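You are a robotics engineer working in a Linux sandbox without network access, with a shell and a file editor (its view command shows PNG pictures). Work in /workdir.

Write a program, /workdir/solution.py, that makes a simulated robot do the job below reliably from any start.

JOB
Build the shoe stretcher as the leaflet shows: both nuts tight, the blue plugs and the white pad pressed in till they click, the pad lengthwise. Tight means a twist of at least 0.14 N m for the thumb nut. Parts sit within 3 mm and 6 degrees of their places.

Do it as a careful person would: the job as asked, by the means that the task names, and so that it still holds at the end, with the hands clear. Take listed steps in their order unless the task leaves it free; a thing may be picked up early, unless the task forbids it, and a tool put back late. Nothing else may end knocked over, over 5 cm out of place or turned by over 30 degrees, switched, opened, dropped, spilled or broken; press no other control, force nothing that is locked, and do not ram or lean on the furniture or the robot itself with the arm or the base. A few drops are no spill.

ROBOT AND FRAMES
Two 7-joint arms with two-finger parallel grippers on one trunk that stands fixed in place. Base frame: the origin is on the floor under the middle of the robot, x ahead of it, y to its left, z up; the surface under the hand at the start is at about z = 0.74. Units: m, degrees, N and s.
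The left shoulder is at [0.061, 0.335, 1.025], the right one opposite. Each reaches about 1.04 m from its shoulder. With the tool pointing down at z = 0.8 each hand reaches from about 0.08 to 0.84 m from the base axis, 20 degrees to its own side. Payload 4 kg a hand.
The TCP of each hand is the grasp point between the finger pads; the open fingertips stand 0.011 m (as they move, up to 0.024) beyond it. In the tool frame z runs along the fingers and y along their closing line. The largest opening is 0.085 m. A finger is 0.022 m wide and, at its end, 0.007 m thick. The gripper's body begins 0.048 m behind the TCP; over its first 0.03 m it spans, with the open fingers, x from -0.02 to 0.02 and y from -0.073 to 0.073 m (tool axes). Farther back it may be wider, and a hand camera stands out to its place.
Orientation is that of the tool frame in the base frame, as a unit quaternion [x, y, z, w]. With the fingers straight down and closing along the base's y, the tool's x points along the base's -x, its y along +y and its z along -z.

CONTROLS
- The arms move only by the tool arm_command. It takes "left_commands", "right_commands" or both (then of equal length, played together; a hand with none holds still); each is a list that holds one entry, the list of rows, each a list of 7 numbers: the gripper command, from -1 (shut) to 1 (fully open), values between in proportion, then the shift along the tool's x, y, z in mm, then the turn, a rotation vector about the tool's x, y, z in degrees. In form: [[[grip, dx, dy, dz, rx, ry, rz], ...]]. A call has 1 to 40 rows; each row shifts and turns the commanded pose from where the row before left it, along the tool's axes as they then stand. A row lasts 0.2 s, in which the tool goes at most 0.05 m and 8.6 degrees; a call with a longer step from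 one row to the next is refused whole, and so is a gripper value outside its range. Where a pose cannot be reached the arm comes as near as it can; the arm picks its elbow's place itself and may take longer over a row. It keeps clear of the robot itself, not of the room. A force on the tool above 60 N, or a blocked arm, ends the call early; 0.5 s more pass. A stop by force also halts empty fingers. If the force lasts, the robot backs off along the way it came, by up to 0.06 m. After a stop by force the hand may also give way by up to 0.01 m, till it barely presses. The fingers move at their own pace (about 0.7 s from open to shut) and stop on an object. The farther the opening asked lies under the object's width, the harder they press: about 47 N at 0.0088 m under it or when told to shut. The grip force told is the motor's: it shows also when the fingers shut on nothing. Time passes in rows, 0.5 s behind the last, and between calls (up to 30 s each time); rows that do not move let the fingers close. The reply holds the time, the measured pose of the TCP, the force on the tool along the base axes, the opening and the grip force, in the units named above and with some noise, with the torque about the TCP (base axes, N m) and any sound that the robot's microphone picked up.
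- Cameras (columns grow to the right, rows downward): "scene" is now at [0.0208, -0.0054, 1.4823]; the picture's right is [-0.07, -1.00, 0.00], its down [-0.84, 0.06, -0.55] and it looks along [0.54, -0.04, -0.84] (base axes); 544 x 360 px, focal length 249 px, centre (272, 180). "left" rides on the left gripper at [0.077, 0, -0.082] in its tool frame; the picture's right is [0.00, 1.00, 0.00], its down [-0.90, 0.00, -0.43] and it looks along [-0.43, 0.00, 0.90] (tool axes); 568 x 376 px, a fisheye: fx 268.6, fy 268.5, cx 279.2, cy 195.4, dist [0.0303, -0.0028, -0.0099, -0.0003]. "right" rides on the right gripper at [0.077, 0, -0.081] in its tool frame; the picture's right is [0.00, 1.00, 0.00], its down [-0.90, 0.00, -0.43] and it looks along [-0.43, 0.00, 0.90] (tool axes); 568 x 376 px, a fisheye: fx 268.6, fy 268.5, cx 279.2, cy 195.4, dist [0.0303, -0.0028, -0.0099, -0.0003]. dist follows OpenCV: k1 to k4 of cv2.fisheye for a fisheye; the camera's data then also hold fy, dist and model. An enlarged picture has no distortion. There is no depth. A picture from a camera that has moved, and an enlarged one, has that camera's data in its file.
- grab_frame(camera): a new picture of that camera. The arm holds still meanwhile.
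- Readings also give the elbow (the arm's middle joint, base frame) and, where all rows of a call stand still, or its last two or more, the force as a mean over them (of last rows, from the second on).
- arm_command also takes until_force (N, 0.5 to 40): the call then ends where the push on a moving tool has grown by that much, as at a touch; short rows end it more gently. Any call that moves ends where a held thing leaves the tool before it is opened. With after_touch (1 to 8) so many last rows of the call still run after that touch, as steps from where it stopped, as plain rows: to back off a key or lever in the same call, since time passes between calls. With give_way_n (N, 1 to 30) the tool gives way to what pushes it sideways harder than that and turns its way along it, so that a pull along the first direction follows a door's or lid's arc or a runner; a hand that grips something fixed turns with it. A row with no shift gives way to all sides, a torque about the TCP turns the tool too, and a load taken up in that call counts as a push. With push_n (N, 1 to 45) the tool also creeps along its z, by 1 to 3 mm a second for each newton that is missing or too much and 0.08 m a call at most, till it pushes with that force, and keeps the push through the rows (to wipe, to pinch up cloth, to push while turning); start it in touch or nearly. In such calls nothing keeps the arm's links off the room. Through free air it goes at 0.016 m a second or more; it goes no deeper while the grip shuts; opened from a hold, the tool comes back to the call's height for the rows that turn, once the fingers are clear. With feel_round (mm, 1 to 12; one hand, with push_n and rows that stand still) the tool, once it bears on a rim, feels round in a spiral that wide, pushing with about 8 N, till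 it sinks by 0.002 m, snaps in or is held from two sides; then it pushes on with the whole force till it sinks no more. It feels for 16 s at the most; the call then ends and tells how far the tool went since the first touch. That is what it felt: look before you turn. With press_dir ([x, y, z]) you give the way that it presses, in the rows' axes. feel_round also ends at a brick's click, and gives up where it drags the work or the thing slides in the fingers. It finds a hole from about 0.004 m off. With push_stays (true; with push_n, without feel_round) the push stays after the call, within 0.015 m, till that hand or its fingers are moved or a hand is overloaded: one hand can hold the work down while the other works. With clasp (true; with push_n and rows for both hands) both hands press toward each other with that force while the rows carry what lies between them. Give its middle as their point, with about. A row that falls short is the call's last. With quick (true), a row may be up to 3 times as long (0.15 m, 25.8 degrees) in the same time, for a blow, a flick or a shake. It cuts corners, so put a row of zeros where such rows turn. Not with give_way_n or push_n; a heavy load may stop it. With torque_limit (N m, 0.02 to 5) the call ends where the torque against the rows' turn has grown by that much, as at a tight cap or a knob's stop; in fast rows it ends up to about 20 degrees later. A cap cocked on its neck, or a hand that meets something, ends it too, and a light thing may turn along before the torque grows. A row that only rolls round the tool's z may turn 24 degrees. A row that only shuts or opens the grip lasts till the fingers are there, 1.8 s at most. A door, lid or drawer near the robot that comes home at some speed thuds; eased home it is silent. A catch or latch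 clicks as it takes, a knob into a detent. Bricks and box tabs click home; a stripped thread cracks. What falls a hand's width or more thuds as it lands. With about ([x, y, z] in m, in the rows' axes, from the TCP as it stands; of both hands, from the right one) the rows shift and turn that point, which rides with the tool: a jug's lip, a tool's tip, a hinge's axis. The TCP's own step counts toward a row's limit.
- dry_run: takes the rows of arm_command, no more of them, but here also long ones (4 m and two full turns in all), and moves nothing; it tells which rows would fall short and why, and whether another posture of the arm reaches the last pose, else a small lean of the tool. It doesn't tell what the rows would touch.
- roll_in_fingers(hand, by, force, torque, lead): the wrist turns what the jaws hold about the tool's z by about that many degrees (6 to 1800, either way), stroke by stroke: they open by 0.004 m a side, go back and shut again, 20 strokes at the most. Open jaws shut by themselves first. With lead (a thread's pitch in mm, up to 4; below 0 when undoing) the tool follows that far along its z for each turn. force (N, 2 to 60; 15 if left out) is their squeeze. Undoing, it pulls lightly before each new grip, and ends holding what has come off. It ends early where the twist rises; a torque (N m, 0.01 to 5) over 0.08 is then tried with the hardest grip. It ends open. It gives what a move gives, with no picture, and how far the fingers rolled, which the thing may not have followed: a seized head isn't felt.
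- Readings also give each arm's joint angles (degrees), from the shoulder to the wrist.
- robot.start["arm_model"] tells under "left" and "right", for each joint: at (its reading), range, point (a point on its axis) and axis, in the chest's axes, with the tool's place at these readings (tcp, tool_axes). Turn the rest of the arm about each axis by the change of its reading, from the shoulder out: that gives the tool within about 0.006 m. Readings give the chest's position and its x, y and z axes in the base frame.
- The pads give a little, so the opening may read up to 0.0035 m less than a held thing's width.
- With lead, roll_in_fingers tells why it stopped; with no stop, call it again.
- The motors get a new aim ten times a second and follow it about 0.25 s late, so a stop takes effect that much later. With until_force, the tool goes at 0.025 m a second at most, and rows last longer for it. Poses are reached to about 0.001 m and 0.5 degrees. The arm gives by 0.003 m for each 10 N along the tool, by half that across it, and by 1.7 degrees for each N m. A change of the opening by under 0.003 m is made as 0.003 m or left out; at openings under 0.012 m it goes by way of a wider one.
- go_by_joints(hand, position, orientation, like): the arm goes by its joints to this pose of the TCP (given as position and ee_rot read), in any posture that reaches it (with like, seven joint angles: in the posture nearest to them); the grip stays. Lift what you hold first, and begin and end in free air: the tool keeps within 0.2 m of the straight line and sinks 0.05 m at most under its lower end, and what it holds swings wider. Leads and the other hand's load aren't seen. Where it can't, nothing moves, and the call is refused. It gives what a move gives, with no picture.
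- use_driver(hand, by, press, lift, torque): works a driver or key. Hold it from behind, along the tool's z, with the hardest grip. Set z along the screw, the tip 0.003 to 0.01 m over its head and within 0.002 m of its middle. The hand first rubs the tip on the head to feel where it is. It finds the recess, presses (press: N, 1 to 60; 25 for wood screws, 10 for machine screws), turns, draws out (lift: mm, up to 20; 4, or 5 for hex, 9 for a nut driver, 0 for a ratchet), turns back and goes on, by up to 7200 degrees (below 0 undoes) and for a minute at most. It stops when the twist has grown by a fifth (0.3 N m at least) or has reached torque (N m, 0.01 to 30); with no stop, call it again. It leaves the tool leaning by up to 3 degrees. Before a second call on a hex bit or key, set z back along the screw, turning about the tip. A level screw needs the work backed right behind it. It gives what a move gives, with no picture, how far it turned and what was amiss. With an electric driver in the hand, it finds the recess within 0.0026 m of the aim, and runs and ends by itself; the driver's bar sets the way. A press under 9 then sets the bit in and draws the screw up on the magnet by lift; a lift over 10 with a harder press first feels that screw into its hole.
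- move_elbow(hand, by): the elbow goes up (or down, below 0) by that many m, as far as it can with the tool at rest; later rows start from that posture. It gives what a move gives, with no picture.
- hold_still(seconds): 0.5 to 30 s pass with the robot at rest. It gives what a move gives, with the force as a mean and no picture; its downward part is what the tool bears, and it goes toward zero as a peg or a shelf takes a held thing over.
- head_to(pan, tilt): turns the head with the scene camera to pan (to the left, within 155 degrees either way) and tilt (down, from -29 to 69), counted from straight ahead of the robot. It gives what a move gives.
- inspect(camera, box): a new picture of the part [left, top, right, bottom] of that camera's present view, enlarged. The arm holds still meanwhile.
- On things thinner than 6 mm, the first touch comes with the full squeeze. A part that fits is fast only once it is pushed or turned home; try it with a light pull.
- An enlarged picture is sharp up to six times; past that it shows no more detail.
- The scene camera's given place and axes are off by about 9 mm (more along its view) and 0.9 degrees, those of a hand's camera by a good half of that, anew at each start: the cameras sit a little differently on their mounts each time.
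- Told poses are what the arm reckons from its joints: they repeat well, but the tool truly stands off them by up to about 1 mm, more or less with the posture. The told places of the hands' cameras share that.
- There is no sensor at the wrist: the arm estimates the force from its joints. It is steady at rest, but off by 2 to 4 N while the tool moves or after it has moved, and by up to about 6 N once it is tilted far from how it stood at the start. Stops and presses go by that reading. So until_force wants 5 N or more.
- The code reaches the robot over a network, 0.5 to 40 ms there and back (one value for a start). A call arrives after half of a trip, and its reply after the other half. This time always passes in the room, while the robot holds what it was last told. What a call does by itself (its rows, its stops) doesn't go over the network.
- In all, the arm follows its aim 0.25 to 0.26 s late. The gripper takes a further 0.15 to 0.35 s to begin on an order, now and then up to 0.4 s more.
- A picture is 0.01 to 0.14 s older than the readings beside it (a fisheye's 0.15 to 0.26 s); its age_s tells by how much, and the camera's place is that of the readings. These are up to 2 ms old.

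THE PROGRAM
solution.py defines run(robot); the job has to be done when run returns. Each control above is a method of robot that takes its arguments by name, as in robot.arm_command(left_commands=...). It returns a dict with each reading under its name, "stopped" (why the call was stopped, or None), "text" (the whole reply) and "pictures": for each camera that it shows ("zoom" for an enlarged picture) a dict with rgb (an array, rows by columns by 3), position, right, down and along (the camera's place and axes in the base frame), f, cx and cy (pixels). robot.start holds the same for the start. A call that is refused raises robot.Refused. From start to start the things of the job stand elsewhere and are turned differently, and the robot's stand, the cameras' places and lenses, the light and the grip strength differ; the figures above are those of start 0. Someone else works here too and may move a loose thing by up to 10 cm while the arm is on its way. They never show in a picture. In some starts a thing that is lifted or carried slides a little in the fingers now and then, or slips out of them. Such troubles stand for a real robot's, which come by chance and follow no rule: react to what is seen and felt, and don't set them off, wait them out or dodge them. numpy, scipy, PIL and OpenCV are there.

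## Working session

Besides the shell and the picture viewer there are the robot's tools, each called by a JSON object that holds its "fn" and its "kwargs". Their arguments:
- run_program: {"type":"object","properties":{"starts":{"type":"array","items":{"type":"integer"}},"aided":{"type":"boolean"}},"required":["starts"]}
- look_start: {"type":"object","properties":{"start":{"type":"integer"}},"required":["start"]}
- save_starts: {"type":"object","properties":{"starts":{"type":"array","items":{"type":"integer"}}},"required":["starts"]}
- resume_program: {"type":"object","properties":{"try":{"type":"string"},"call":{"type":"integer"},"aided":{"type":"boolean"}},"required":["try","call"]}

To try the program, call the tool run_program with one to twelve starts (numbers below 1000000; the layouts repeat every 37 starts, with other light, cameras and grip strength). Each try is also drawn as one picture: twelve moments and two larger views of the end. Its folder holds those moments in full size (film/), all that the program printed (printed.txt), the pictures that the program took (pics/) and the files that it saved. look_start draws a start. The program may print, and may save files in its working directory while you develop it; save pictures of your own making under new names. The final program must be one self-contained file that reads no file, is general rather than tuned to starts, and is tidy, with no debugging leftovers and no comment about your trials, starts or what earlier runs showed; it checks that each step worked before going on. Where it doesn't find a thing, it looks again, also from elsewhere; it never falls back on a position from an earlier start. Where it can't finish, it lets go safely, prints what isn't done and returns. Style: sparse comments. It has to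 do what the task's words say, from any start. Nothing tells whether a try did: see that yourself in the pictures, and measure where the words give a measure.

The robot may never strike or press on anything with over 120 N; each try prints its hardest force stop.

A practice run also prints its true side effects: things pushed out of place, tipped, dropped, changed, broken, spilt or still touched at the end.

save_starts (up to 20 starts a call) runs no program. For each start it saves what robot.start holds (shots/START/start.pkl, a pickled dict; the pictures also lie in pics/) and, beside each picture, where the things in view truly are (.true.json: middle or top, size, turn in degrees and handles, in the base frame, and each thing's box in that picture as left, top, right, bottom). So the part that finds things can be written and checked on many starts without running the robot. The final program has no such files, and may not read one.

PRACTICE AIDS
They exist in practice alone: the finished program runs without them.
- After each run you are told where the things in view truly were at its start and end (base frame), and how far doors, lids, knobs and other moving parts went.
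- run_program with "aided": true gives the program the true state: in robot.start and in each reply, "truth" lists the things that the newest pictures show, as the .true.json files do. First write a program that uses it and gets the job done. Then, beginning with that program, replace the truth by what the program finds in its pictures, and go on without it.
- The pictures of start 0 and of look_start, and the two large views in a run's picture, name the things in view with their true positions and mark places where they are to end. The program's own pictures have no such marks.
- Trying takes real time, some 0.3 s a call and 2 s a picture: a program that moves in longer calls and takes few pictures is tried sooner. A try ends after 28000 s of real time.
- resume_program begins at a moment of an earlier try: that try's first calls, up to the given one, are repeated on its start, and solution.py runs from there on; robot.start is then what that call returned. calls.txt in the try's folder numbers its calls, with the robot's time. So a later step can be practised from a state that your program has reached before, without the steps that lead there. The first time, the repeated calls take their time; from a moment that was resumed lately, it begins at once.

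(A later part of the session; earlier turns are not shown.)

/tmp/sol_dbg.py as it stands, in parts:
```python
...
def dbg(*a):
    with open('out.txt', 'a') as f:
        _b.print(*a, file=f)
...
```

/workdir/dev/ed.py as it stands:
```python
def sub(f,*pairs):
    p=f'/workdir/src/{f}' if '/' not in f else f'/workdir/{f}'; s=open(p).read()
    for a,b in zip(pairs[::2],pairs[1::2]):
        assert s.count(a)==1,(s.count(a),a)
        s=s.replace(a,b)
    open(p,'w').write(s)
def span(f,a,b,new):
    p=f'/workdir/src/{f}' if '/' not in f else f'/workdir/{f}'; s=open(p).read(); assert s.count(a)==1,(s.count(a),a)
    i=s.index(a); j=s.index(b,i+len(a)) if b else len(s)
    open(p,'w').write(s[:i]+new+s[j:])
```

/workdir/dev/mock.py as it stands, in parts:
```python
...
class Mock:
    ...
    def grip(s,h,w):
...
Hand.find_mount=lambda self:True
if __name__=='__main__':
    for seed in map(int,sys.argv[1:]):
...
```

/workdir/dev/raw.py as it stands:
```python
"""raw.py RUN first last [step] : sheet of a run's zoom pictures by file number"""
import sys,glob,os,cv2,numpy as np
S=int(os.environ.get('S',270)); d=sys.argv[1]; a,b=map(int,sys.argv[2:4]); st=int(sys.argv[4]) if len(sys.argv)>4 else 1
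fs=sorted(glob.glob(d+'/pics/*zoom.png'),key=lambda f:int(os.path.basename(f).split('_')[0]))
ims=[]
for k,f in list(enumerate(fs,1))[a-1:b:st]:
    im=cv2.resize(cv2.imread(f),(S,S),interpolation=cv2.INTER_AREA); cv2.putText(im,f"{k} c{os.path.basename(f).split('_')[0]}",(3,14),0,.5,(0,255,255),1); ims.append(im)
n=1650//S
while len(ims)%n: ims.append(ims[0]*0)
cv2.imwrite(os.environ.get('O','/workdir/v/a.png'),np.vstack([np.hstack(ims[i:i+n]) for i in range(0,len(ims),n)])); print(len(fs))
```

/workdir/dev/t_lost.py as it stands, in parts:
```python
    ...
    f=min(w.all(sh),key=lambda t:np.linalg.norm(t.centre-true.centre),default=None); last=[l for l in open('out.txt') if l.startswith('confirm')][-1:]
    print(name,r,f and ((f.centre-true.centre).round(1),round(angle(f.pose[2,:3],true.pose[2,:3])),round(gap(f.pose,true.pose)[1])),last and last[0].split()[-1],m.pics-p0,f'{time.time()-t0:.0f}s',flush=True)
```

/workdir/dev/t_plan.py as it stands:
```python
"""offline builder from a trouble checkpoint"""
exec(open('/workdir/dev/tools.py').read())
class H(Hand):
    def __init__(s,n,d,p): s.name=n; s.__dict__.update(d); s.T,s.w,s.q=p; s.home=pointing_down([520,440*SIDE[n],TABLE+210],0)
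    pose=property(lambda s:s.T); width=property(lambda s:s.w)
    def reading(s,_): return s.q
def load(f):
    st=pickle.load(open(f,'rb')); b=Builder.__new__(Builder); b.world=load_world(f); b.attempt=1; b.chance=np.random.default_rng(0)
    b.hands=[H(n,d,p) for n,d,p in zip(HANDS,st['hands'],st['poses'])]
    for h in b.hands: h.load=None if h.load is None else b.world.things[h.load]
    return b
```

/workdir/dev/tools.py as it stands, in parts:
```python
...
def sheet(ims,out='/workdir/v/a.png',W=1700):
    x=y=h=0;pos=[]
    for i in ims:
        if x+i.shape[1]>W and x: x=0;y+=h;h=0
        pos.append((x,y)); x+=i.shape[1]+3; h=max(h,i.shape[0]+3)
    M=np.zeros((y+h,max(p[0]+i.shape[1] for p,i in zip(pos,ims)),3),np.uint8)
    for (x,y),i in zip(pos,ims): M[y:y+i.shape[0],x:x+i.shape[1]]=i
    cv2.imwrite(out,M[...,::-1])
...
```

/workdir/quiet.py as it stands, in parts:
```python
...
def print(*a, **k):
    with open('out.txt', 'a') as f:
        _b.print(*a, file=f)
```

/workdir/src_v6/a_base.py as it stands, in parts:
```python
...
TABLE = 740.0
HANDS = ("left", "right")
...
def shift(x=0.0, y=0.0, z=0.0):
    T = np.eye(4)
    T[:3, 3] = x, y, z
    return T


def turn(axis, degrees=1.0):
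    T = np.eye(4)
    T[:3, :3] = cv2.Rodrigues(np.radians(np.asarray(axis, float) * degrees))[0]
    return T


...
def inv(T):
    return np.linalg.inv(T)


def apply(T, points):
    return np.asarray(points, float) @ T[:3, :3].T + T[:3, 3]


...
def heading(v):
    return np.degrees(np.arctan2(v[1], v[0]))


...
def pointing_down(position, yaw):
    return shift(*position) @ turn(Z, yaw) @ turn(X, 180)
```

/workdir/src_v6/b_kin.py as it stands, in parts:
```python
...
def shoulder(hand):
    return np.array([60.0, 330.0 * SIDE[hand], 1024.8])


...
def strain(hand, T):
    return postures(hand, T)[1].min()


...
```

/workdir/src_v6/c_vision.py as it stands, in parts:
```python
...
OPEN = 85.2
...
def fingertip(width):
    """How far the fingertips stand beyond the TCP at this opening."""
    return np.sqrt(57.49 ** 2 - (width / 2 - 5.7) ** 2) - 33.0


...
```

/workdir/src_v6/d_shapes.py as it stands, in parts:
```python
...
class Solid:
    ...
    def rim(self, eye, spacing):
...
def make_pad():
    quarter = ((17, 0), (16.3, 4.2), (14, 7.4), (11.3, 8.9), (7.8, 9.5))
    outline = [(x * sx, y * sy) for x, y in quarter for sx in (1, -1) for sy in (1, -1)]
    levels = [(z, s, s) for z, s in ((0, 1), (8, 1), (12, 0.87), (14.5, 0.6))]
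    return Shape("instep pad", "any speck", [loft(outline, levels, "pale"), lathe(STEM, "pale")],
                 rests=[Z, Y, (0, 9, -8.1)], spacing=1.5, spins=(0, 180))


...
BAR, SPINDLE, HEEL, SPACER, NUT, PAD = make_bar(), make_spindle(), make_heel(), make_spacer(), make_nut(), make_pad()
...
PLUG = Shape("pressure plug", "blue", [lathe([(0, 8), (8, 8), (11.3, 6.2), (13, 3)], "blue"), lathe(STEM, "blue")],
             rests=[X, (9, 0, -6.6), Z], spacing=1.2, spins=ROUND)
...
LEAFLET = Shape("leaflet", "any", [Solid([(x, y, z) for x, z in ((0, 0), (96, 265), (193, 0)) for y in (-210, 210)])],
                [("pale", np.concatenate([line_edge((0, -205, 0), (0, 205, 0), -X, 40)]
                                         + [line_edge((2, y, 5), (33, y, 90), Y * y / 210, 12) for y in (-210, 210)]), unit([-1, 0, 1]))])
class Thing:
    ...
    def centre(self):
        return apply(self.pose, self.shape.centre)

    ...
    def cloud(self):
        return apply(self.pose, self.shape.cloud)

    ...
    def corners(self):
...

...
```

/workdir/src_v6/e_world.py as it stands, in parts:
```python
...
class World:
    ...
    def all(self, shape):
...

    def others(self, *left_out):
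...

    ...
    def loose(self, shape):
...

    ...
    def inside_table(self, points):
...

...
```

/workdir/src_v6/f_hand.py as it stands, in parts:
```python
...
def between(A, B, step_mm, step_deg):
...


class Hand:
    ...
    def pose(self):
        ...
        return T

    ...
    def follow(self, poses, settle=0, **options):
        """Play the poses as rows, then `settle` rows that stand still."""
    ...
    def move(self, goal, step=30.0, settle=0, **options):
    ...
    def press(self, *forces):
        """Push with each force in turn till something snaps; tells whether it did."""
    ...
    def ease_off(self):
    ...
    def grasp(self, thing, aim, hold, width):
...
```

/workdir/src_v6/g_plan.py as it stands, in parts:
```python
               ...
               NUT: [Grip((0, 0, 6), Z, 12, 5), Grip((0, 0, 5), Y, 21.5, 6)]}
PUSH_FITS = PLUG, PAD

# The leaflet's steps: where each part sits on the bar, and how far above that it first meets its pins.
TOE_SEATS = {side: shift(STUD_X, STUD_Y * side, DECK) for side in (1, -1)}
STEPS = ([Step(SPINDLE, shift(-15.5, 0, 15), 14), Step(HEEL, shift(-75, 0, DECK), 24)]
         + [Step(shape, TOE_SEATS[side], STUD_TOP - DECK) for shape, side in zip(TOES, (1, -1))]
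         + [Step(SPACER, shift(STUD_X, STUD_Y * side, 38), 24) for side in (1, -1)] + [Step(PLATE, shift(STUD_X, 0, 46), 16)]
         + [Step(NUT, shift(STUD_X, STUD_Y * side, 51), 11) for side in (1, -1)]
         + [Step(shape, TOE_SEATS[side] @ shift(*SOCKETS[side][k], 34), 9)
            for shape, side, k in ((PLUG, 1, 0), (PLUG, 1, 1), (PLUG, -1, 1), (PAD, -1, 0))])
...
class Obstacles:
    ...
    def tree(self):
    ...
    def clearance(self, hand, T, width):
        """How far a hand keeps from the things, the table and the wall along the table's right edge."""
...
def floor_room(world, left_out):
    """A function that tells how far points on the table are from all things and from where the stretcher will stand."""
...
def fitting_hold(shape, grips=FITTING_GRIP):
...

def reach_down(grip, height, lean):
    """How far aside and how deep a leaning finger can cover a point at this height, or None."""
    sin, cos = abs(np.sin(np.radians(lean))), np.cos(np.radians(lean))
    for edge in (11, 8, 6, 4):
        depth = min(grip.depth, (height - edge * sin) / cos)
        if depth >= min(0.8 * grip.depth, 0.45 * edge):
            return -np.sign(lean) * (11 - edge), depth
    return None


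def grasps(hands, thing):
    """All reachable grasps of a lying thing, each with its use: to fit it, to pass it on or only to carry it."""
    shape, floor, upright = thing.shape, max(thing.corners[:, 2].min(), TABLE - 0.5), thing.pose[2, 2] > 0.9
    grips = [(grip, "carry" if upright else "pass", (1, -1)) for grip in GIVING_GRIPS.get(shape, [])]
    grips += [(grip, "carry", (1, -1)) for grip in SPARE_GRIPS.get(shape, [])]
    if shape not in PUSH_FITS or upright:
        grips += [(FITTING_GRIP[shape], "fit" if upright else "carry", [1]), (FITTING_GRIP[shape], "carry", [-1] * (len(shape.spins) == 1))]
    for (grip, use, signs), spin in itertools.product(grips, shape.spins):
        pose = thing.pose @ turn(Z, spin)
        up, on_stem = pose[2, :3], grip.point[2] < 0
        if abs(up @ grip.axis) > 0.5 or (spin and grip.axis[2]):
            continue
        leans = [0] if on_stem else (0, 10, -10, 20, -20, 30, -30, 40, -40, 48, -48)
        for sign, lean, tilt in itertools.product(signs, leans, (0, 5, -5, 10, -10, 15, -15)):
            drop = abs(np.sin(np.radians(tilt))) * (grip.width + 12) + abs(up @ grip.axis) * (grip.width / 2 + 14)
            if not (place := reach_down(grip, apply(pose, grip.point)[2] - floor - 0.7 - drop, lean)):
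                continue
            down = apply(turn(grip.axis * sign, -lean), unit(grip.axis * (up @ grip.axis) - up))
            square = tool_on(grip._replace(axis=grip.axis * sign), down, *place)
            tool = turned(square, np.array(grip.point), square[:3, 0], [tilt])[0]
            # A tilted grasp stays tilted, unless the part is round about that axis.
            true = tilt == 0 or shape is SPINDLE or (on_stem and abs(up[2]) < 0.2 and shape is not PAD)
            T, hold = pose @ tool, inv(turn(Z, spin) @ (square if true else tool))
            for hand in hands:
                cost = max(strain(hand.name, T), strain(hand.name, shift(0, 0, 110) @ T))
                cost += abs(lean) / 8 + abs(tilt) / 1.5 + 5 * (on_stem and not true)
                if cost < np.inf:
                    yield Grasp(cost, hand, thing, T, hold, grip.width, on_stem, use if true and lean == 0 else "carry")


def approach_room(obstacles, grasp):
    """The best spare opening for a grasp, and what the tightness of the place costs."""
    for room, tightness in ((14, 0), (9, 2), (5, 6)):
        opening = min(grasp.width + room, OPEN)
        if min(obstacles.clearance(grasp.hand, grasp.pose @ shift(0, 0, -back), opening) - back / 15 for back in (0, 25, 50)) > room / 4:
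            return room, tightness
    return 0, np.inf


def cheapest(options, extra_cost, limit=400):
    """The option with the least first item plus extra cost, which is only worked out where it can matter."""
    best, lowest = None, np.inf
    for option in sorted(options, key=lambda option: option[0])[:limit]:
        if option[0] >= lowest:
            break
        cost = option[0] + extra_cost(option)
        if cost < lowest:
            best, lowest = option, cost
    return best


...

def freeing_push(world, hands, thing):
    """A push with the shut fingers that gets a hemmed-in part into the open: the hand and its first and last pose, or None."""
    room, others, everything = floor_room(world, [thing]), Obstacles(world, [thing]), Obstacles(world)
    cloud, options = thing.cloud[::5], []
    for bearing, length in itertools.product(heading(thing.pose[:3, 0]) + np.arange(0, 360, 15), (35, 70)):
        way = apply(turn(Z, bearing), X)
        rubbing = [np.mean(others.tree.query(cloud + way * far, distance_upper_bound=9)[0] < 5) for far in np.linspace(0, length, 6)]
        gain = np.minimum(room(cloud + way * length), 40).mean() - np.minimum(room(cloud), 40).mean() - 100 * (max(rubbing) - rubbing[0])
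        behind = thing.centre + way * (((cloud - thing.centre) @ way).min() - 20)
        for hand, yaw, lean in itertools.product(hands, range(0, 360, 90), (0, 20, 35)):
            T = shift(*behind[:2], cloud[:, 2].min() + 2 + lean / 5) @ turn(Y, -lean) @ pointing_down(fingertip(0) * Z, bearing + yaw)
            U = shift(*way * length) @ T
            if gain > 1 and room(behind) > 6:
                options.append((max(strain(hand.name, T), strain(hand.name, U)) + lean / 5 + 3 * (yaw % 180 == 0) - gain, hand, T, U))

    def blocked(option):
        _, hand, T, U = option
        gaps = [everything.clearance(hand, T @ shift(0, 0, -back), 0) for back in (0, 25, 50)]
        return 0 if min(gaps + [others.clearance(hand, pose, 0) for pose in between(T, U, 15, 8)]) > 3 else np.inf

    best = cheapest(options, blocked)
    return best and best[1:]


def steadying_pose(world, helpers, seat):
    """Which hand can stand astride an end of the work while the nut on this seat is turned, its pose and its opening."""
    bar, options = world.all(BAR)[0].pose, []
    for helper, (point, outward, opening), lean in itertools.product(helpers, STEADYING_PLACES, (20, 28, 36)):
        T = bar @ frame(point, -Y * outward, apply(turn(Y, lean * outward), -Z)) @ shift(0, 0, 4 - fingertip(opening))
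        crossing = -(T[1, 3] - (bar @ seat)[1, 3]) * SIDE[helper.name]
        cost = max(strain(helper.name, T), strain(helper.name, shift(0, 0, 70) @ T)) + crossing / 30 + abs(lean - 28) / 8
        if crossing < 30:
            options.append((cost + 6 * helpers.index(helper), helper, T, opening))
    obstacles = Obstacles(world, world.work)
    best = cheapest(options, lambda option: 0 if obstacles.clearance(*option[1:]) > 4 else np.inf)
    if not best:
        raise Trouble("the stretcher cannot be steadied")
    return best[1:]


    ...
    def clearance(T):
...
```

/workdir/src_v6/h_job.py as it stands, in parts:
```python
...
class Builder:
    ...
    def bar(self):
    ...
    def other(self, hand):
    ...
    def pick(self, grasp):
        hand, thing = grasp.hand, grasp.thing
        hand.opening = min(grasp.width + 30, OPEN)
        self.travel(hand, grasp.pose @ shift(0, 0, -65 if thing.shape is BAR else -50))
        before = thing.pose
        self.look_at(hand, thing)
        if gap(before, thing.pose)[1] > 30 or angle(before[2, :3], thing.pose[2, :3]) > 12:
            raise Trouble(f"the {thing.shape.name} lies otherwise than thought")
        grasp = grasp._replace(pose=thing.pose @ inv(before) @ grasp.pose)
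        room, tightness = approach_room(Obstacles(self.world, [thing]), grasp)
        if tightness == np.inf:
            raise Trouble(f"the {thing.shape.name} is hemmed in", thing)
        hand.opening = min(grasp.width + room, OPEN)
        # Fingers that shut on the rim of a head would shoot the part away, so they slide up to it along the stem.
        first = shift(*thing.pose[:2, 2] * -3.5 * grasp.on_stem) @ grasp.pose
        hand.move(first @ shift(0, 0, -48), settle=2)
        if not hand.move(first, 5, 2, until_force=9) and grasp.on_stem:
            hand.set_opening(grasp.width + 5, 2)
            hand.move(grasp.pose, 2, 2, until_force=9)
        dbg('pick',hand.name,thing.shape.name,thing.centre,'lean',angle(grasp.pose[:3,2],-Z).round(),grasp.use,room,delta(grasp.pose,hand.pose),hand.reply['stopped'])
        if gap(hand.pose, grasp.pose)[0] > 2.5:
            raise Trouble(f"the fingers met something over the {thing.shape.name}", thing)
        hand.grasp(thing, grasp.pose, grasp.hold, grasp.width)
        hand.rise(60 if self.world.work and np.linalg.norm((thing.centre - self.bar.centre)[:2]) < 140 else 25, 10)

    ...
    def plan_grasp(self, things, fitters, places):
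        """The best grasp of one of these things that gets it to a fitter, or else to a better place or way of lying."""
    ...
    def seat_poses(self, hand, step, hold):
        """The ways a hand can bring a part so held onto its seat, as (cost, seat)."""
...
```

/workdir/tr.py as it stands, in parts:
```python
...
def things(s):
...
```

```bash
cd /workdir && cat > /tmp/t29.py <<'E'
exec(open('/workdir/dev/t_plan.py').read())
b=load('runs/052_start29/ck_t409.pkl'); step=STEPS[11]; shape=PLUG
for st in STEPS[9:]: print([(h.name,round(min([c for c,_ in b.seat_poses(h,st,fitting_hold(st.shape))],default=-9),1)) for h in b.hands],(b.bar.pose@st.seat)[:3,3])
fitters=[h for h in b.hands if any(b.seat_poses(h,step,fitting_hold(shape)))]
t=b.world.loose(PLUG)[0]; print(t.centre,t.pose[:3,2]); ob=Obstacles(b.world,[t])
for o in b.world.others(t): 
    d=cKDTree(o.cloud).query(t.cloud)[0].min()
    if d<60: print(o.shape.name,o.centre,round(heading(o.pose[:3,0])),d)
G=list(grasps(b.hands,t)); print(collections.Counter((g.hand.name,g.use,g.width) for g in G))
ok=[(round(g.cost,1),g.hand.name,g.use,g.width,approach_room(ob,g)) for g in sorted(G,key=lambda g:g.cost)]
print([(k,)+o for k,o in enumerate(ok) if o[-1][0]][:30])
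print(freeing_push(b.world,b.hands,t))
E
python3 /tmp/t29.py; S=400 python3 dev/raw.py runs/052_start29 95 98
```

```text
[('left', np.float64(-1.4)), ('right', np.float64(-1.7))] [357.31 202.2  777.8 ]
[('left', np.float64(-1.4)), ('right', np.float64(-1.7))] [369.94 238.92 777.81]
[('left', np.float64(-1.9)), ('right', np.float64(-1.7))] [413.1  237.59 777.8 ]
[('left', np.float64(-2.0)), ('right', np.float64(-1.8))] [413.63 193.18 777.79]
[ 584.54 -292.95  747.98] [ 0.58  0.81 -0.  ]
rack [ 609.28 -325.52  750.98] 0 4.264095449462246
Counter({('right', 'carry', 16): 132, ('right', 'carry', 22): 54, ('right', 'pass', 5): 28, ('left', 'carry', 22): 20})
[]
None
111
```

View /workdir/v/a.png

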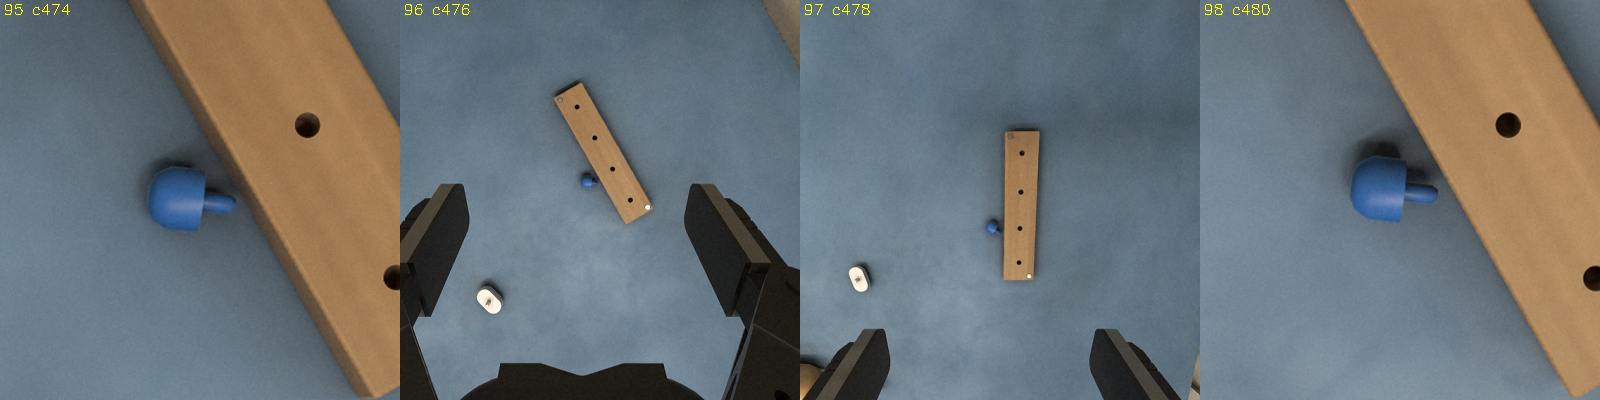

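```bash
cd /workdir
cat > dev/t_hem.py <<'E'
"""t_hem.py N [steps..]: put a part right beside an obstacle and see whether the planner gets it out"""
exec(open('/workdir/dev/t_plan.py').read())
import time
RUNS=sorted(glob.glob('/workdir/runs/04[68]_start*')+glob.glob('/workdir/runs/052_start[23][80]'))
def scene(k,seed):
    rng=np.random.default_rng(seed*100+k); b=load(f'{RUNS[rng.integers(len(RUNS))]}/ck_{k}.pkl'); w=b.world; shape=STEPS[k].shape
    if not w.loose(shape): return scene(k,seed+1000)
    t=w.loose(shape)[0]
    for o in w.loose(shape)[1:]: w.things.remove(o)
    near=w.work if rng.random()<.5 else [o for o in w.others(t,*w.work) if o.shape is not LEAFLET and o.shape.radius>20]
    o=near[rng.integers(len(near))]; tree=Obstacles(w,[t]).tree
    rest=shape.rests[rng.integers(len(shape.rests)) if rng.random()<.4 else 0] if shape is not SPINDLE else shape.rests[1]
    T=turn(Z,rng.uniform(0,360))@rest; p=o.cloud[rng.integers(len(o.cloud))]; way=apply(turn(Z,rng.uniform(0,360)),X); g=rng.uniform(1.5,7); last=None
    for far in np.arange(300,-50,-1.):
        t.pose=shift(*(p+way*far)[:2],TABLE)@T; d=tree.query(t.cloud[::2],distance_upper_bound=30)[0].min()
        if d<g and last is not None: break
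        if d>25 or last is not None: last=t.pose
    if last is None or d>=g: return scene(k,seed+1000)
    t.pose=last
    if w.inside_table(t.corners).min()<10 or min(np.linalg.norm((t.centre-shoulder(h))[:2]) for h in HANDS)>780 or t.centre[1]<w.table.min_bound[1]+120: return scene(k,seed+1000)
    return b,t
def attempt(b,t,step):
    shape=step.shape; story=[]
    def push(hand,first,last,*a):
        d=(last-first)[:3,3]; on_top=first[2,3]-fingertip(0)>t.corners[:,2].max()-2
        t.pose=shift(*d*(1 if on_top else 1-10/np.linalg.norm(d)))@t.pose; story.append('drag' if on_top else 'push')
    b.push=push
    fitters=[h for h in b.hands if any(b.seat_poses(h,step,fitting_hold(shape)))]; takers=[b.other(h) for h in fitters] if shape in PUSH_FITS else fitters
    for b.attempt in range(2,6):
        n=len(story)
        try: b.plan_grasp([t],fitters,functools.partial(resting_places,b.world,takers=takers)); return '+'.join(story+['ok'])
        except Trouble:
            if len(story)==n: break
    return '+'.join(story+['FAIL'])
def draw(b,t,pose,label):
    im=np.full((260,260,3),90,np.uint8); c=apply(pose,t.shape.centre)
    for o,P,col in sorted([(o,o.pose,(200,170,120)) for o in b.world.others(t)],key=lambda x:x[0].corners[:,2].min())+[(t,pose,(60,120,255))]:
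        for s in o.shape.solids:
            u=cv2.convexHull((130-1.3*(apply(P,s.corners)-c)[:,1::-1]).astype(np.int32)); cv2.fillConvexPoly(im,u,col); cv2.polylines(im,[u],True,(0,0,0))
    cv2.putText(im,label,(3,14),0,.45,(255,255,0)); return im
if __name__=='__main__':
    ims=[]
    for k in list(map(int,sys.argv[2:])) or (0,1,2,3,4,6,7,9,12):
        c=collections.Counter(); t0=time.time()
        for seed in range(int(sys.argv[1])):
            b,t=scene(k,seed); P=t.pose; r=attempt(b,t,STEPS[k]); c[r]+=1
            if 'FAIL' in r: ims.append(draw(b,t,P,f'{k}/{seed} {r} {P[:2,3].round()}'))
        print(k,STEPS[k].shape.name,dict(c),f'{time.time()-t0:.0f}s',flush=True)
    if ims: sheet(ims[:24],os.environ.get('O','/workdir/v/a.png'),W=1600)
E
(O=v/b.png timeout 560 python3 dev/t_hem.py 25 0 1 2 3 > /tmp/h1.txt 2>&1 &); timeout 560 python3 dev/t_hem.py 25 4 6 7 9 12; cat /tmp/h1.txt; sed -n '/^class Shape/,/def edges/p' src/d_shapes.py
```

```text
4 spacer ring {'ok': 18, 'FAIL': 5, 'push+ok': 2} 178s
6 link plate {'ok': 25} 11s
7 thumb nut {'ok': 22, 'FAIL': 2, 'push+ok': 1} 199s
0 stretcher spindle {'ok': 25} 57s
1 heel block {'ok': 25} 32s
2 left toe half {'ok': 25} 37s
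3 right toe half {'ok': 25} 30s
class Shape:
    """`rests` are the faces it can lie on, from the usual to the most awkward; `spins` are the turns about z that leave it the same."""

    def __init__(self, name, colours, solids, marks=(), rests=(-Z,), spacing=3.0, spins=(0,), anchor=None):
        self.name, self.colours, self.solids, self.marks, self.spacing, self.spins = name, colours, solids, marks, spacing, spins
        self.corners = np.concatenate([solid.corners for solid in solids])
        self.centre = (self.corners.min(0) + self.corners.max(0)) / 2
        self.anchor = self.centre if anchor is None else np.array(anchor)
        self.radius = np.linalg.norm(self.corners - self.centre, axis=1).max()
        self.small = self.radius < 40
        self.cloud = np.concatenate([solid.surface(3 if self.radius < 200 else 12) for solid in solids])
        self.rests = [self.lying_on(unit(down)) for down in rests]

    def lying_on(self, down):
        T = (turn(X, 180) if down[2] > 0.999 else swing(down, -Z)) @ shift(*-self.anchor)
        return shift(0, 0, -apply(T, self.corners)[:, 2].min()) @ T

    def edges(self, eye, plain=False):
```

```bash
cd /workdir && pkill -f t_hem; python3 - <<'E'
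import glob,re
for d in sorted(glob.glob('runs/04[268]_start*')+glob.glob('runs/052_start*')):
    out=[];z=803.9
    for l in open(d+'/out.txt'):
        if l.startswith('pick'): z=804.7 if 'pad' in l else 803.9 if 'plug' in l else None
        if z is None: continue
        if l.startswith('pick'): out.append(' ||'+('P' if z>804 else ''))
        if l.startswith('aimed'): out.append(' ;')
        m=re.match(r'\s+press (\d+) ([\d.]+)',l)
        if m: out.append(f" {float(m[2])-z:.1f}{'*' if 'snap' in l else ''}")
    print(d[5:],''.join(out).replace('|| ;','||').replace('P ;','P'))
E
grep -n -A14 'def offer' src/h_job.py; grep -n -A12 'def press' src/f_*.py; S=270 python3 dev/raw.py runs/051_start28 136 147
```

```text
042_start11  || || 5.9 4.3 0.1* || 5.3 4.2 0.4* || 4.9 -0.1* ||P 1.2 1.1 -0.2*
042_start13  || 4.0 -0.5* || 4.6 3.1 -1.0* || 4.2 -0.9* ||P ||P 0.2 -0.7*
042_start17  || 5.2 0.3* || 5.5 0.7* || 1.8 -1.8* ||P 0.7 -0.8*
042_start2  || 3.3 -0.6* || 4.7 3.2 -2.0* || 3.2 -1.3* ||P 0.2 -0.7*
042_start3 
042_start5  || || || 3.6 -0.4* || || 4.6 1.0* || || 4.9 3.7 0.2* ||P ||P 0.8 -0.3*
042_start6 
042_start7  || 3.5 -1.1* || || 3.9 -0.1* || || 4.7 0.2* ||P 1.1 0.9 -0.3*
046_start10  || 0.2* || || 8.7 ; 8.6 ; 8.6 ; 8.6 ; 8.6 ; 4.4 1.3 -3.0* || || 8.9 ; 4.5 1.4 -3.0* ||P 9.3 ; 9.3 ; 1.2 0.3*
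046_start3  || 4.7 0.3* || 5.5 0.2* || 0.9* ||P 1.6 1.5 1.4 -2.1*
046_start54  || 5.2 -0.1* || 4.0 0.3* || 0.9* ||P 1.4 0.4*
046_start55  || 1.3 -1.7* || 4.8 3.7 -0.8* || 1.4* ||P ||P ||P 0.7*
046_start6  || 4.2 -0.2* || 3.9 -2.1* || 9.1 ; 8.9 ; 9.0 ; 9.1 ; 0.6* ||P 1.0 0.0*
046_start78  || 4.2 0.2* || 9.2 ; 4.3 0.4* || 4.1 -0.9* ||P 8.9 ; 8.7 ; 0.6 -0.3*
046_start82  || 4.2 0.3* || 5.3 3.7 -0.2* || 0.2* ||P ||P 0.9 0.8 -0.3*
046_start9  || -1.1* || 5.5 0.2* || 0.5* ||P 1.1 0.9 -0.1*
048_start0  || 5.6 4.4 3.8 -1.4* || 5.1 -0.3* || 1.3* ||P ||P 0.7 0.5 -0.4*
048_start12  || 1.4* || 4.8 0.8* || 4.5 0.4* ||P 0.8 0.7 -1.1*
048_start14  || 4.0 0.0* || 4.4 -0.3* || 5.7 2.6 -1.9* ||P ||P 1.0 0.9 0.8 -2.5*
048_start15  || 4.5 -0.3* || 4.4 -0.4* || 5.0 0.0* ||P ||P 2.2 0.8*
048_start17  || 5.1 0.0* || 4.6 -0.4* || 3.8 -2.0* ||P 1.6 1.4 0.4*
048_start19  || -0.1* || 5.1 1.9 -1.9* || || 4.2 0.6 -0.3 -3.4 -3.5 2.2 1.8 -1.3* ||P 2.3 2.2 0.9*
048_start38  || -0.2* || || || 4.3 0.3* || || 6.0 4.3 0.5* ||P ||P 0.8 -0.5*
048_start53  || -0.1* || || 8.3 ; 8.1 ; 8.3 ; 3.2 -1.0* || || || || || || 5.7 3.3 -2.3* ||P 1.6 0.5*
052_start28  || -0.5* || 4.5 -2.1* || 0.1* ||P 0.5 0.2 -2.6*
052_start29  || -1.1* || 0.6*
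052_start30  || 4.5 -0.4* || 4.0 -1.6* || 3.0 -1.8* ||P 0.5 -0.6*
412:    def offer(self, hand, step, seated):
413-        """Try the load on its pins or in its socket; tells whether it went on."""
414-        hand.close_in(shift(0, 0, step.entry + 2) @ seated)
415-        hand.snapped = False
416-        hand.spiral((1.4, 0), 3, seated[2, 3] + step.entry - 2.5)
417-        level = hand.level
418-        if step.shape in PUSH_FITS:
419-            return hand.press(16) or hand.level < level - 1
420-        return self.sinks_to(hand, seated[2, 3] + step.entry - 8, 5.3)
421-
422-    def enter(self, hand, step):
423-        """Offer the load with one aim after another till it goes on; returns the tool's pose for the seated part."""
424-        for count in range(len(OFFERS)):
425-            if count % 3 == 0 or step.shape in TOES:
426-                seated = self.aim(hand, step)
123:    def press(self, *forces):
124-        """Push with each force in turn till something snaps; tells whether it did."""
125-        for force in forces:
126-            if not self.snapped:
127-                self.follow([], 7, push_n=force)
128-                dbg('  press',force,round(self.level,1),self.reading('force'),sounds(self))
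129-        return self.snapped
130-
131-    def ease_off(self):
132-        self.follow([], 5, push_n=5)
133-
134-    def set_opening(self, opening, settle=1):
135-        self.opening = opening
274
```

View /workdir/v/a.png

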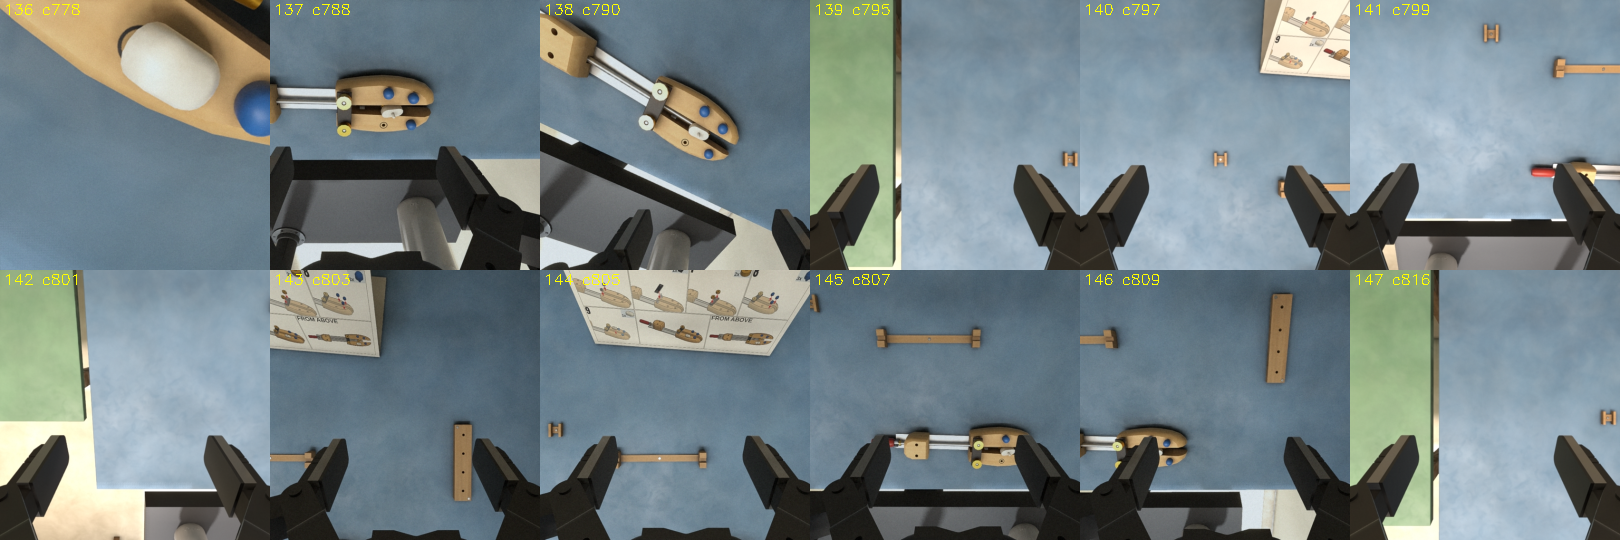

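```bash
cd /workdir
python3 - <<'E'
import glob,re,pickle,numpy as np
for d in sorted(glob.glob('runs/03[35]_start*')+glob.glob('runs/04[268]_start*')+glob.glob('runs/052_start*')):
    out=[]
    for l in open(d+'/out.txt'):
        m=re.match(r'!! TROUBLE \d+ the (.*) slipped out of the fingers (\d+)',l)
        if m:
            try: st=pickle.load(open(f'{d}/ck_t{m[2]}.pkl','rb'))
            except Exception: out.append(m[1]); continue
            B=[p for n,p,s in st['things'] if 'bar' in n][0]
            c=[p for n,p,s in st['things'] if n==m[1] and s is None]
            if not c: out.append(m[1]+' seat'); continue
            P=max(c,key=lambda p:p[2,3]); out.append(m[1].split()[-1]+str((np.linalg.inv(B)@P)[:3,3].round().astype(int).tolist()))
    print(d[5:],*out)
E
```

```text
033_start1
033_start2 thumb nut
033_start4
033_start7 right toe half
035_start1
035_start13 half[-49, -244, 91] nut[230, -162, 52]
035_start2 ring[43, 121, 64]
035_start7 half[-192, -278, 66]
042_start11 ring[260, -231, 54] plug[-10, -162, 71]
042_start13
042_start17
042_start2 block[-177, 110, 41] half[268, 350, 28] half[128, 16, 79] ring[-247, 70, 24] nut[-102, 255, 39] nut[-11, 117, 144]
042_start3
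042_start5 plate[-217, 202, 19] nut[-170, 206, 58] nut[-159, 201, 25] plug[165, 108, 76] plug[13, 124, 87] plug[124, 75, 73]
042_start6 link plate seat
042_start7 plug[-73, -91, 82]
046_start10 block[-166, 23, 45] ring[-94, 117, 66]
046_start3
046_start54
046_start55 stretcher spindle seat plate[347, -282, 49] pad[-119, -384, 39]
046_start6 nut[-60, 156, 29]
046_start78
046_start82
046_start9
048_start0
048_start12 bar[0, 0, 0] bar[0, 0, 0]
048_start14
048_start15 block[130, -106, 88]
048_start17 ring[-131, 403, 47]
048_start19
048_start38
048_start53 plug[223, 109, 65] plug[289, 212, 28]
052_start28
052_start29
052_start30 block[-133, 65, 46] ring[-274, 170, 53]
```

```bash
cd /workdir && grep -n -A48 '^def reach_down' src/g_plan.py | head -5; python3 - <<'E'
exec(open('dev/ed.py').read())
sub('g_plan.py','''def reach_down(grip, height, lean):
    """How far aside and how deep a leaning finger can cover a point at this height, or None."""''',
'''def reach_down(grip, height, lean, edges):
    """How far aside and how deep a leaning finger can cover a point at this height, so far from its lower edge, or None."""''',
'''    for edge in (11, 8, 6, 4):
''','''    for edge in edges:
''',
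'''def grasps(hands, thing):
''','''def grasps(hands, thing, stances):
''',
'''        leans = [0] if on_stem else (0, 10, -10, 20, -20, 30, -30, 40, -40, 48, -48)
        for sign, lean, tilt in itertools.product(signs, leans, (0, 5, -5, 10, -10, 15, -15)):
''','''        for sign, (lean, edges), tilt in itertools.product(signs, stances, (0, 5, -5, 10, -10, 15, -15)):
''',
'''            if not (place := reach_down(grip, apply(pose, grip.point)[2] - floor - 0.7 - drop, lean)):
''','''            if (on_stem and lean) or not (place := reach_down(grip, apply(pose, grip.point)[2] - floor - 0.7 - drop, lean, edges)):
''',
'''PUSH_FITS = PLUG, PAD
''','''PUSH_FITS = PLUG, PAD

# How the fingers stand in a grasp: their lean, and how far their lower edge may lie from the grip's point.
CENTRED = [(lean, (11, 8, 6, 4)) for lean in (0, 10, -10, 20, -20, 30, -30, 40, -40, 48, -48)]
OFF_CENTRE = [(lean, [edge]) for lean in (1, -1, 12, -12, 24, -24) for edge in (4, 18)]
''',
'''    for room, tightness in ((14, 0), (9, 2), (5, 6)):
        opening = min(grasp.width + room, OPEN)
        if min(obstacles.clearance(grasp.hand, grasp.pose @ shift(0, 0, -back), opening) - back / 15 for back in (0, 25, 50)) > room / 4:
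            return room, tightness
    return 0, np.inf
''','''    best = 0, np.inf
    for room, tightness in ((5, 6), (9, 2), (14, 0)):
        opening = min(grasp.width + room, OPEN)
        if any(obstacles.clearance(grasp.hand, grasp.pose @ shift(0, 0, -back), opening) < room / 4 + back / 15 for back in (0, 25, 50)):
            break
        best = room, tightness
    return best
''')
sub('d_shapes.py','rests=[Z, Y, (0, 9, -8.1)]','rests=[Z, Y, (0, 9, -8.1), (9, 0, -15.6)]')
sub('h_job.py','''            return hand.press(16) or hand.level < level - 1
''','''            # The pad also sinks a little when it tips over on the socket's rim.
            return hand.press(16) or hand.level < level - (3.5 if step.shape is PAD else 1)
''')
E
grep -n -A40 'def push(' src/h_job.py; cat dev/ed.py; python3 -c "
import json;print(json.load(open('shots/0/pics/000_scene.true.json'))['things'][:2])"
```

```text
97:def reach_down(grip, height, lean):
98-    """How far aside and how deep a leaning finger can cover a point at this height, or None."""
99-    sin, cos = abs(np.sin(np.radians(lean))), np.cos(np.radians(lean))
100-    for edge in (11, 8, 6, 4):
101-        depth = min(grip.depth, (height - edge * sin) / cos)
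266:    def push(self, hand, first, last):
267-        hand.opening = 0
268-        self.travel(hand, first @ shift(0, 0, -55))
269-        if not hand.move(first, 5, 1, until_force=9):
270-            hand.move(last, 5, 1, until_force=9)
271-        dbg('pick-push',hand.name,first[:3,3],delta(first,hand.pose),hand.reply['stopped'])
272-        hand.move(hand.pose @ shift(0, 0, -55), 10)
273-
274-    def plan_grasp(self, things, fitters, places):
275-        """The best grasp of one of these things that gets it to a fitter, or else to a better place or way of lying."""
276-        shape, obstacles = things[0].shape, {thing: Obstacles(self.world, [thing]) for thing in things}
277-        options = []
278-        for grasp in (grasp for thing in things for grasp in grasps(self.hands, thing)):
279-            cost = grasp.cost + self.chance.uniform(0, 3 * max(self.attempt - 2, 0))
280-            if grasp.use == "pass" and shape not in PUSH_FITS:
281-                options.append(grasp._replace(cost=cost + 20))
282-            elif grasp.use != "carry" and (grasp.hand if grasp.use == "fit" else self.other(grasp.hand)) in fitters:
283-                options.append(grasp._replace(cost=cost))
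284-            else:
285-                options.append(grasp._replace(cost=cost + 12, use="carry"))
286-
287-        @functools.cache
288-        def places_for(thing, hand, rank, spin):
289-            return [] if rank is None else places(thing, hand, rest=shape.rests[rank] @ turn(Z, spin))
290-
291-        def extra_cost(grasp):
292-            cost = approach_room(obstacles[grasp.thing], grasp)[1]
293-            if cost < np.inf and grasp.use == "carry":
294-                rank, spin = next_rest(shape, grasp.hold)
295-                free = places_for(grasp.thing, grasp.hand, rank, spin)
296-                place = first_place(grasp.hand, grasp.hold, grasp.width, free, obstacles[grasp.thing])
297-                return np.inf if place is None else cost + 15 * rank
298-            return cost
299-
300-        grasp = cheapest(options, extra_cost)
301-        if not grasp:
302-            if self.attempt > 1 and (push := freeing_push(self.world, self.hands, things[0])):
303-                self.push(*push)
304-            raise Trouble(f"no grasp reaches the {shape.name}", things[0])
305-        return grasp
306-
def sub(f,*pairs):
    p=f'/workdir/src/{f}' if '/' not in f else f'/workdir/{f}'; s=open(p).read()
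    for a,b in zip(pairs[::2],pairs[1::2]):
        assert s.count(a)==1,(s.count(a),a)
        s=s.replace(a,b)
    open(p,'w').write(s)
def span(f,a,b,new):
    p=f'/workdir/src/{f}' if '/' not in f else f'/workdir/{f}'; s=open(p).read(); assert s.count(a)==1,(s.count(a),a)
    i=s.index(a); j=s.index(b,i+len(a)) if b else len(s)
    open(p,'w').write(s[:i]+new+s[j:])
[{'name': 'stretcher bar', 'centre': [0.427, 0.01, 0.771], 'size': [0.27, 0.068, 0.062], 'yaw': -33.0, 'tilt': 0, 'foot_top_z': [0.74, 0.802], 'box': [232, 164, 285, 231]}, {'name': 'stretcher spindle', 'centre': [0.616, 0.0, 0.76], 'size': [0.351, 0.022, 0.022], 'yaw': -90.0, 'tilt': 11, 'foot_top_z': [0.747, 0.773], 'box': [211, 146, 305, 155]}]
```

```bash
cd /workdir && python3 - <<'E'
exec(open('dev/ed.py').read())
sub('g_plan.py','def grasps(hands, thing, stances):','def grasps(hands, thing):',
'itertools.product(signs, stances,','itertools.product(signs, CENTRED + OFF_CENTRE,',
'cost += abs(lean) / 8 + abs(tilt) / 1.5 + 5 * (on_stem and not true)','cost += abs(lean) / 8 + abs(tilt) / 1.5 + 5 * (on_stem and not true) + 10 * (len(edges) == 1)',
'def cheapest(options, extra_cost, limit=400):','def cheapest(options, extra_cost, limit=2000):')
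span('g_plan.py','def freeing_push','def steadying_pose','''def freeing_move(world, hands, thing, chance):
    """How the shut fingers get a hemmed-in part into the open: the hand, its first and last pose, and whether it drags or pushes."""
    room, others, everything = floor_room(world, [thing]), Obstacles(world, [thing]), Obstacles(world)
    cloud, options = thing.cloud[::5], []
    top = np.append(thing.centre[:2], cloud[:, 2].max())
    costs = {True: chance.uniform(0, 6), False: chance.uniform(0, 6)}
    for bearing, length in itertools.product(heading(thing.pose[:3, 0]) + np.arange(0, 360, 15), (35, 70)):
        way = apply(turn(Z, bearing), X)
        rubbing = [np.mean(others.tree.query(cloud + way * far, distance_upper_bound=9)[0] < 5) for far in np.linspace(0, length, 6)]
        gain = np.minimum(room(cloud + way * length), 40).mean() - np.minimum(room(cloud), 40).mean() - 100 * (max(rubbing) - rubbing[0])
        behind = np.append((top + way * (((cloud - top) @ way).min() - 20))[:2], cloud[:, 2].min() + 2)
        for hand, yaw, lean, drags in itertools.product(hands, range(0, 360, 90), (0, 20, 35), costs):
            T = shift(*(top if drags else behind) + lean / 5 * Z) @ turn(Y, -lean) @ pointing_down(fingertip(0) * Z, bearing + yaw)
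            U = shift(*way * length) @ T
            if gain > 1 and (thing.height < 3 if drags else room(behind) > 6):
                cost = max(strain(hand.name, T), strain(hand.name, U)) + lean / 5 + 3 * (yaw % 180 == 0) + costs[drags] - gain
                options.append((cost, hand, T, U, drags))

    def blocked(option):
        _, hand, T, U, drags = option
        gaps = itertools.chain(((others if drags else everything).clearance(hand, T @ shift(0, 0, -back), 0) for back in (0, 25, 50)),
                               (others.clearance(hand, pose, 0) for pose in between(T, U, 15, 8)))
        return 0 if all(gap > (1.5 if drags else 3) for gap in gaps) else np.inf

    best = cheapest(options, blocked)
    return best and best[1:]


''')
sub('h_job.py','''    def push(self, hand, first, last):
''','''    def shove(self, hand, first, last, drags):
''','''        if not hand.move(first, 5, 1, until_force=9):
            hand.move(last, 5, 1, until_force=9)
        dbg('pick-push',hand.name,first[:3,3]''','''        touched = hand.move(first, 5, 1, until_force=9)
        if drags:
            hand.follow([], 5, push_n=9)
            hand.move(last @ inv(first) @ hand.pose, 4, push_n=9)
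            hand.ease_off()
        elif not touched:
            hand.move(last, 5, 1, until_force=9)
        dbg('pick-drag' if drags else 'pick-push',hand.name,first[:3,3]''',
'''(push := freeing_push(self.world, self.hands, things[0])):
                self.push(*push)''','''(move := freeing_move(self.world, self.hands, things[0], self.chance)):
                self.shove(*move)''',
'is hemmed in", thing)','is hemmed in")')
sub('dev/t_hem.py','b.push=push','b.shove=push',"T=turn(Z,rng.uniform(0,360))@rest","T=turn(Z,rng.uniform(0,360) if seed%2 else heading(o.pose[:3,0])+90*rng.integers(4)+rng.normal(0,5))@rest")
E
sed -i 's/for gap in gaps) else/for free in gaps) else/; s/all(gap > (1.5/all(free > (1.5/' src/g_plan.py
(O=v/b.png timeout 560 python3 dev/t_hem.py 30 6 4 7 1 2 > /tmp/h1.txt 2>&1 &); timeout 560 python3 dev/t_hem.py 30 12 9; cat /tmp/h1.txt
```

```text
12 instep pad {'ok': 26, 'drag+ok': 4} 89s
9 pressure plug {'ok': 21, 'drag+ok': 9} 53s
6 link plate {'ok': 30} 7s
4 spacer ring {'ok': 26, 'FAIL': 3, 'drag+ok': 1} 61s
```

```bash
cd /workdir; while pgrep -f t_hem.py >/dev/null; do sleep 5; done; cat /tmp/h1.txt
```

```text
6 link plate {'ok': 30} 7s
4 spacer ring {'ok': 26, 'FAIL': 3, 'drag+ok': 1} 61s
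7 thumb nut {'ok': 29, 'drag+ok': 1} 134s
1 heel block {'ok': 30} 72s
2 left toe half {'ok': 30} 43s
```

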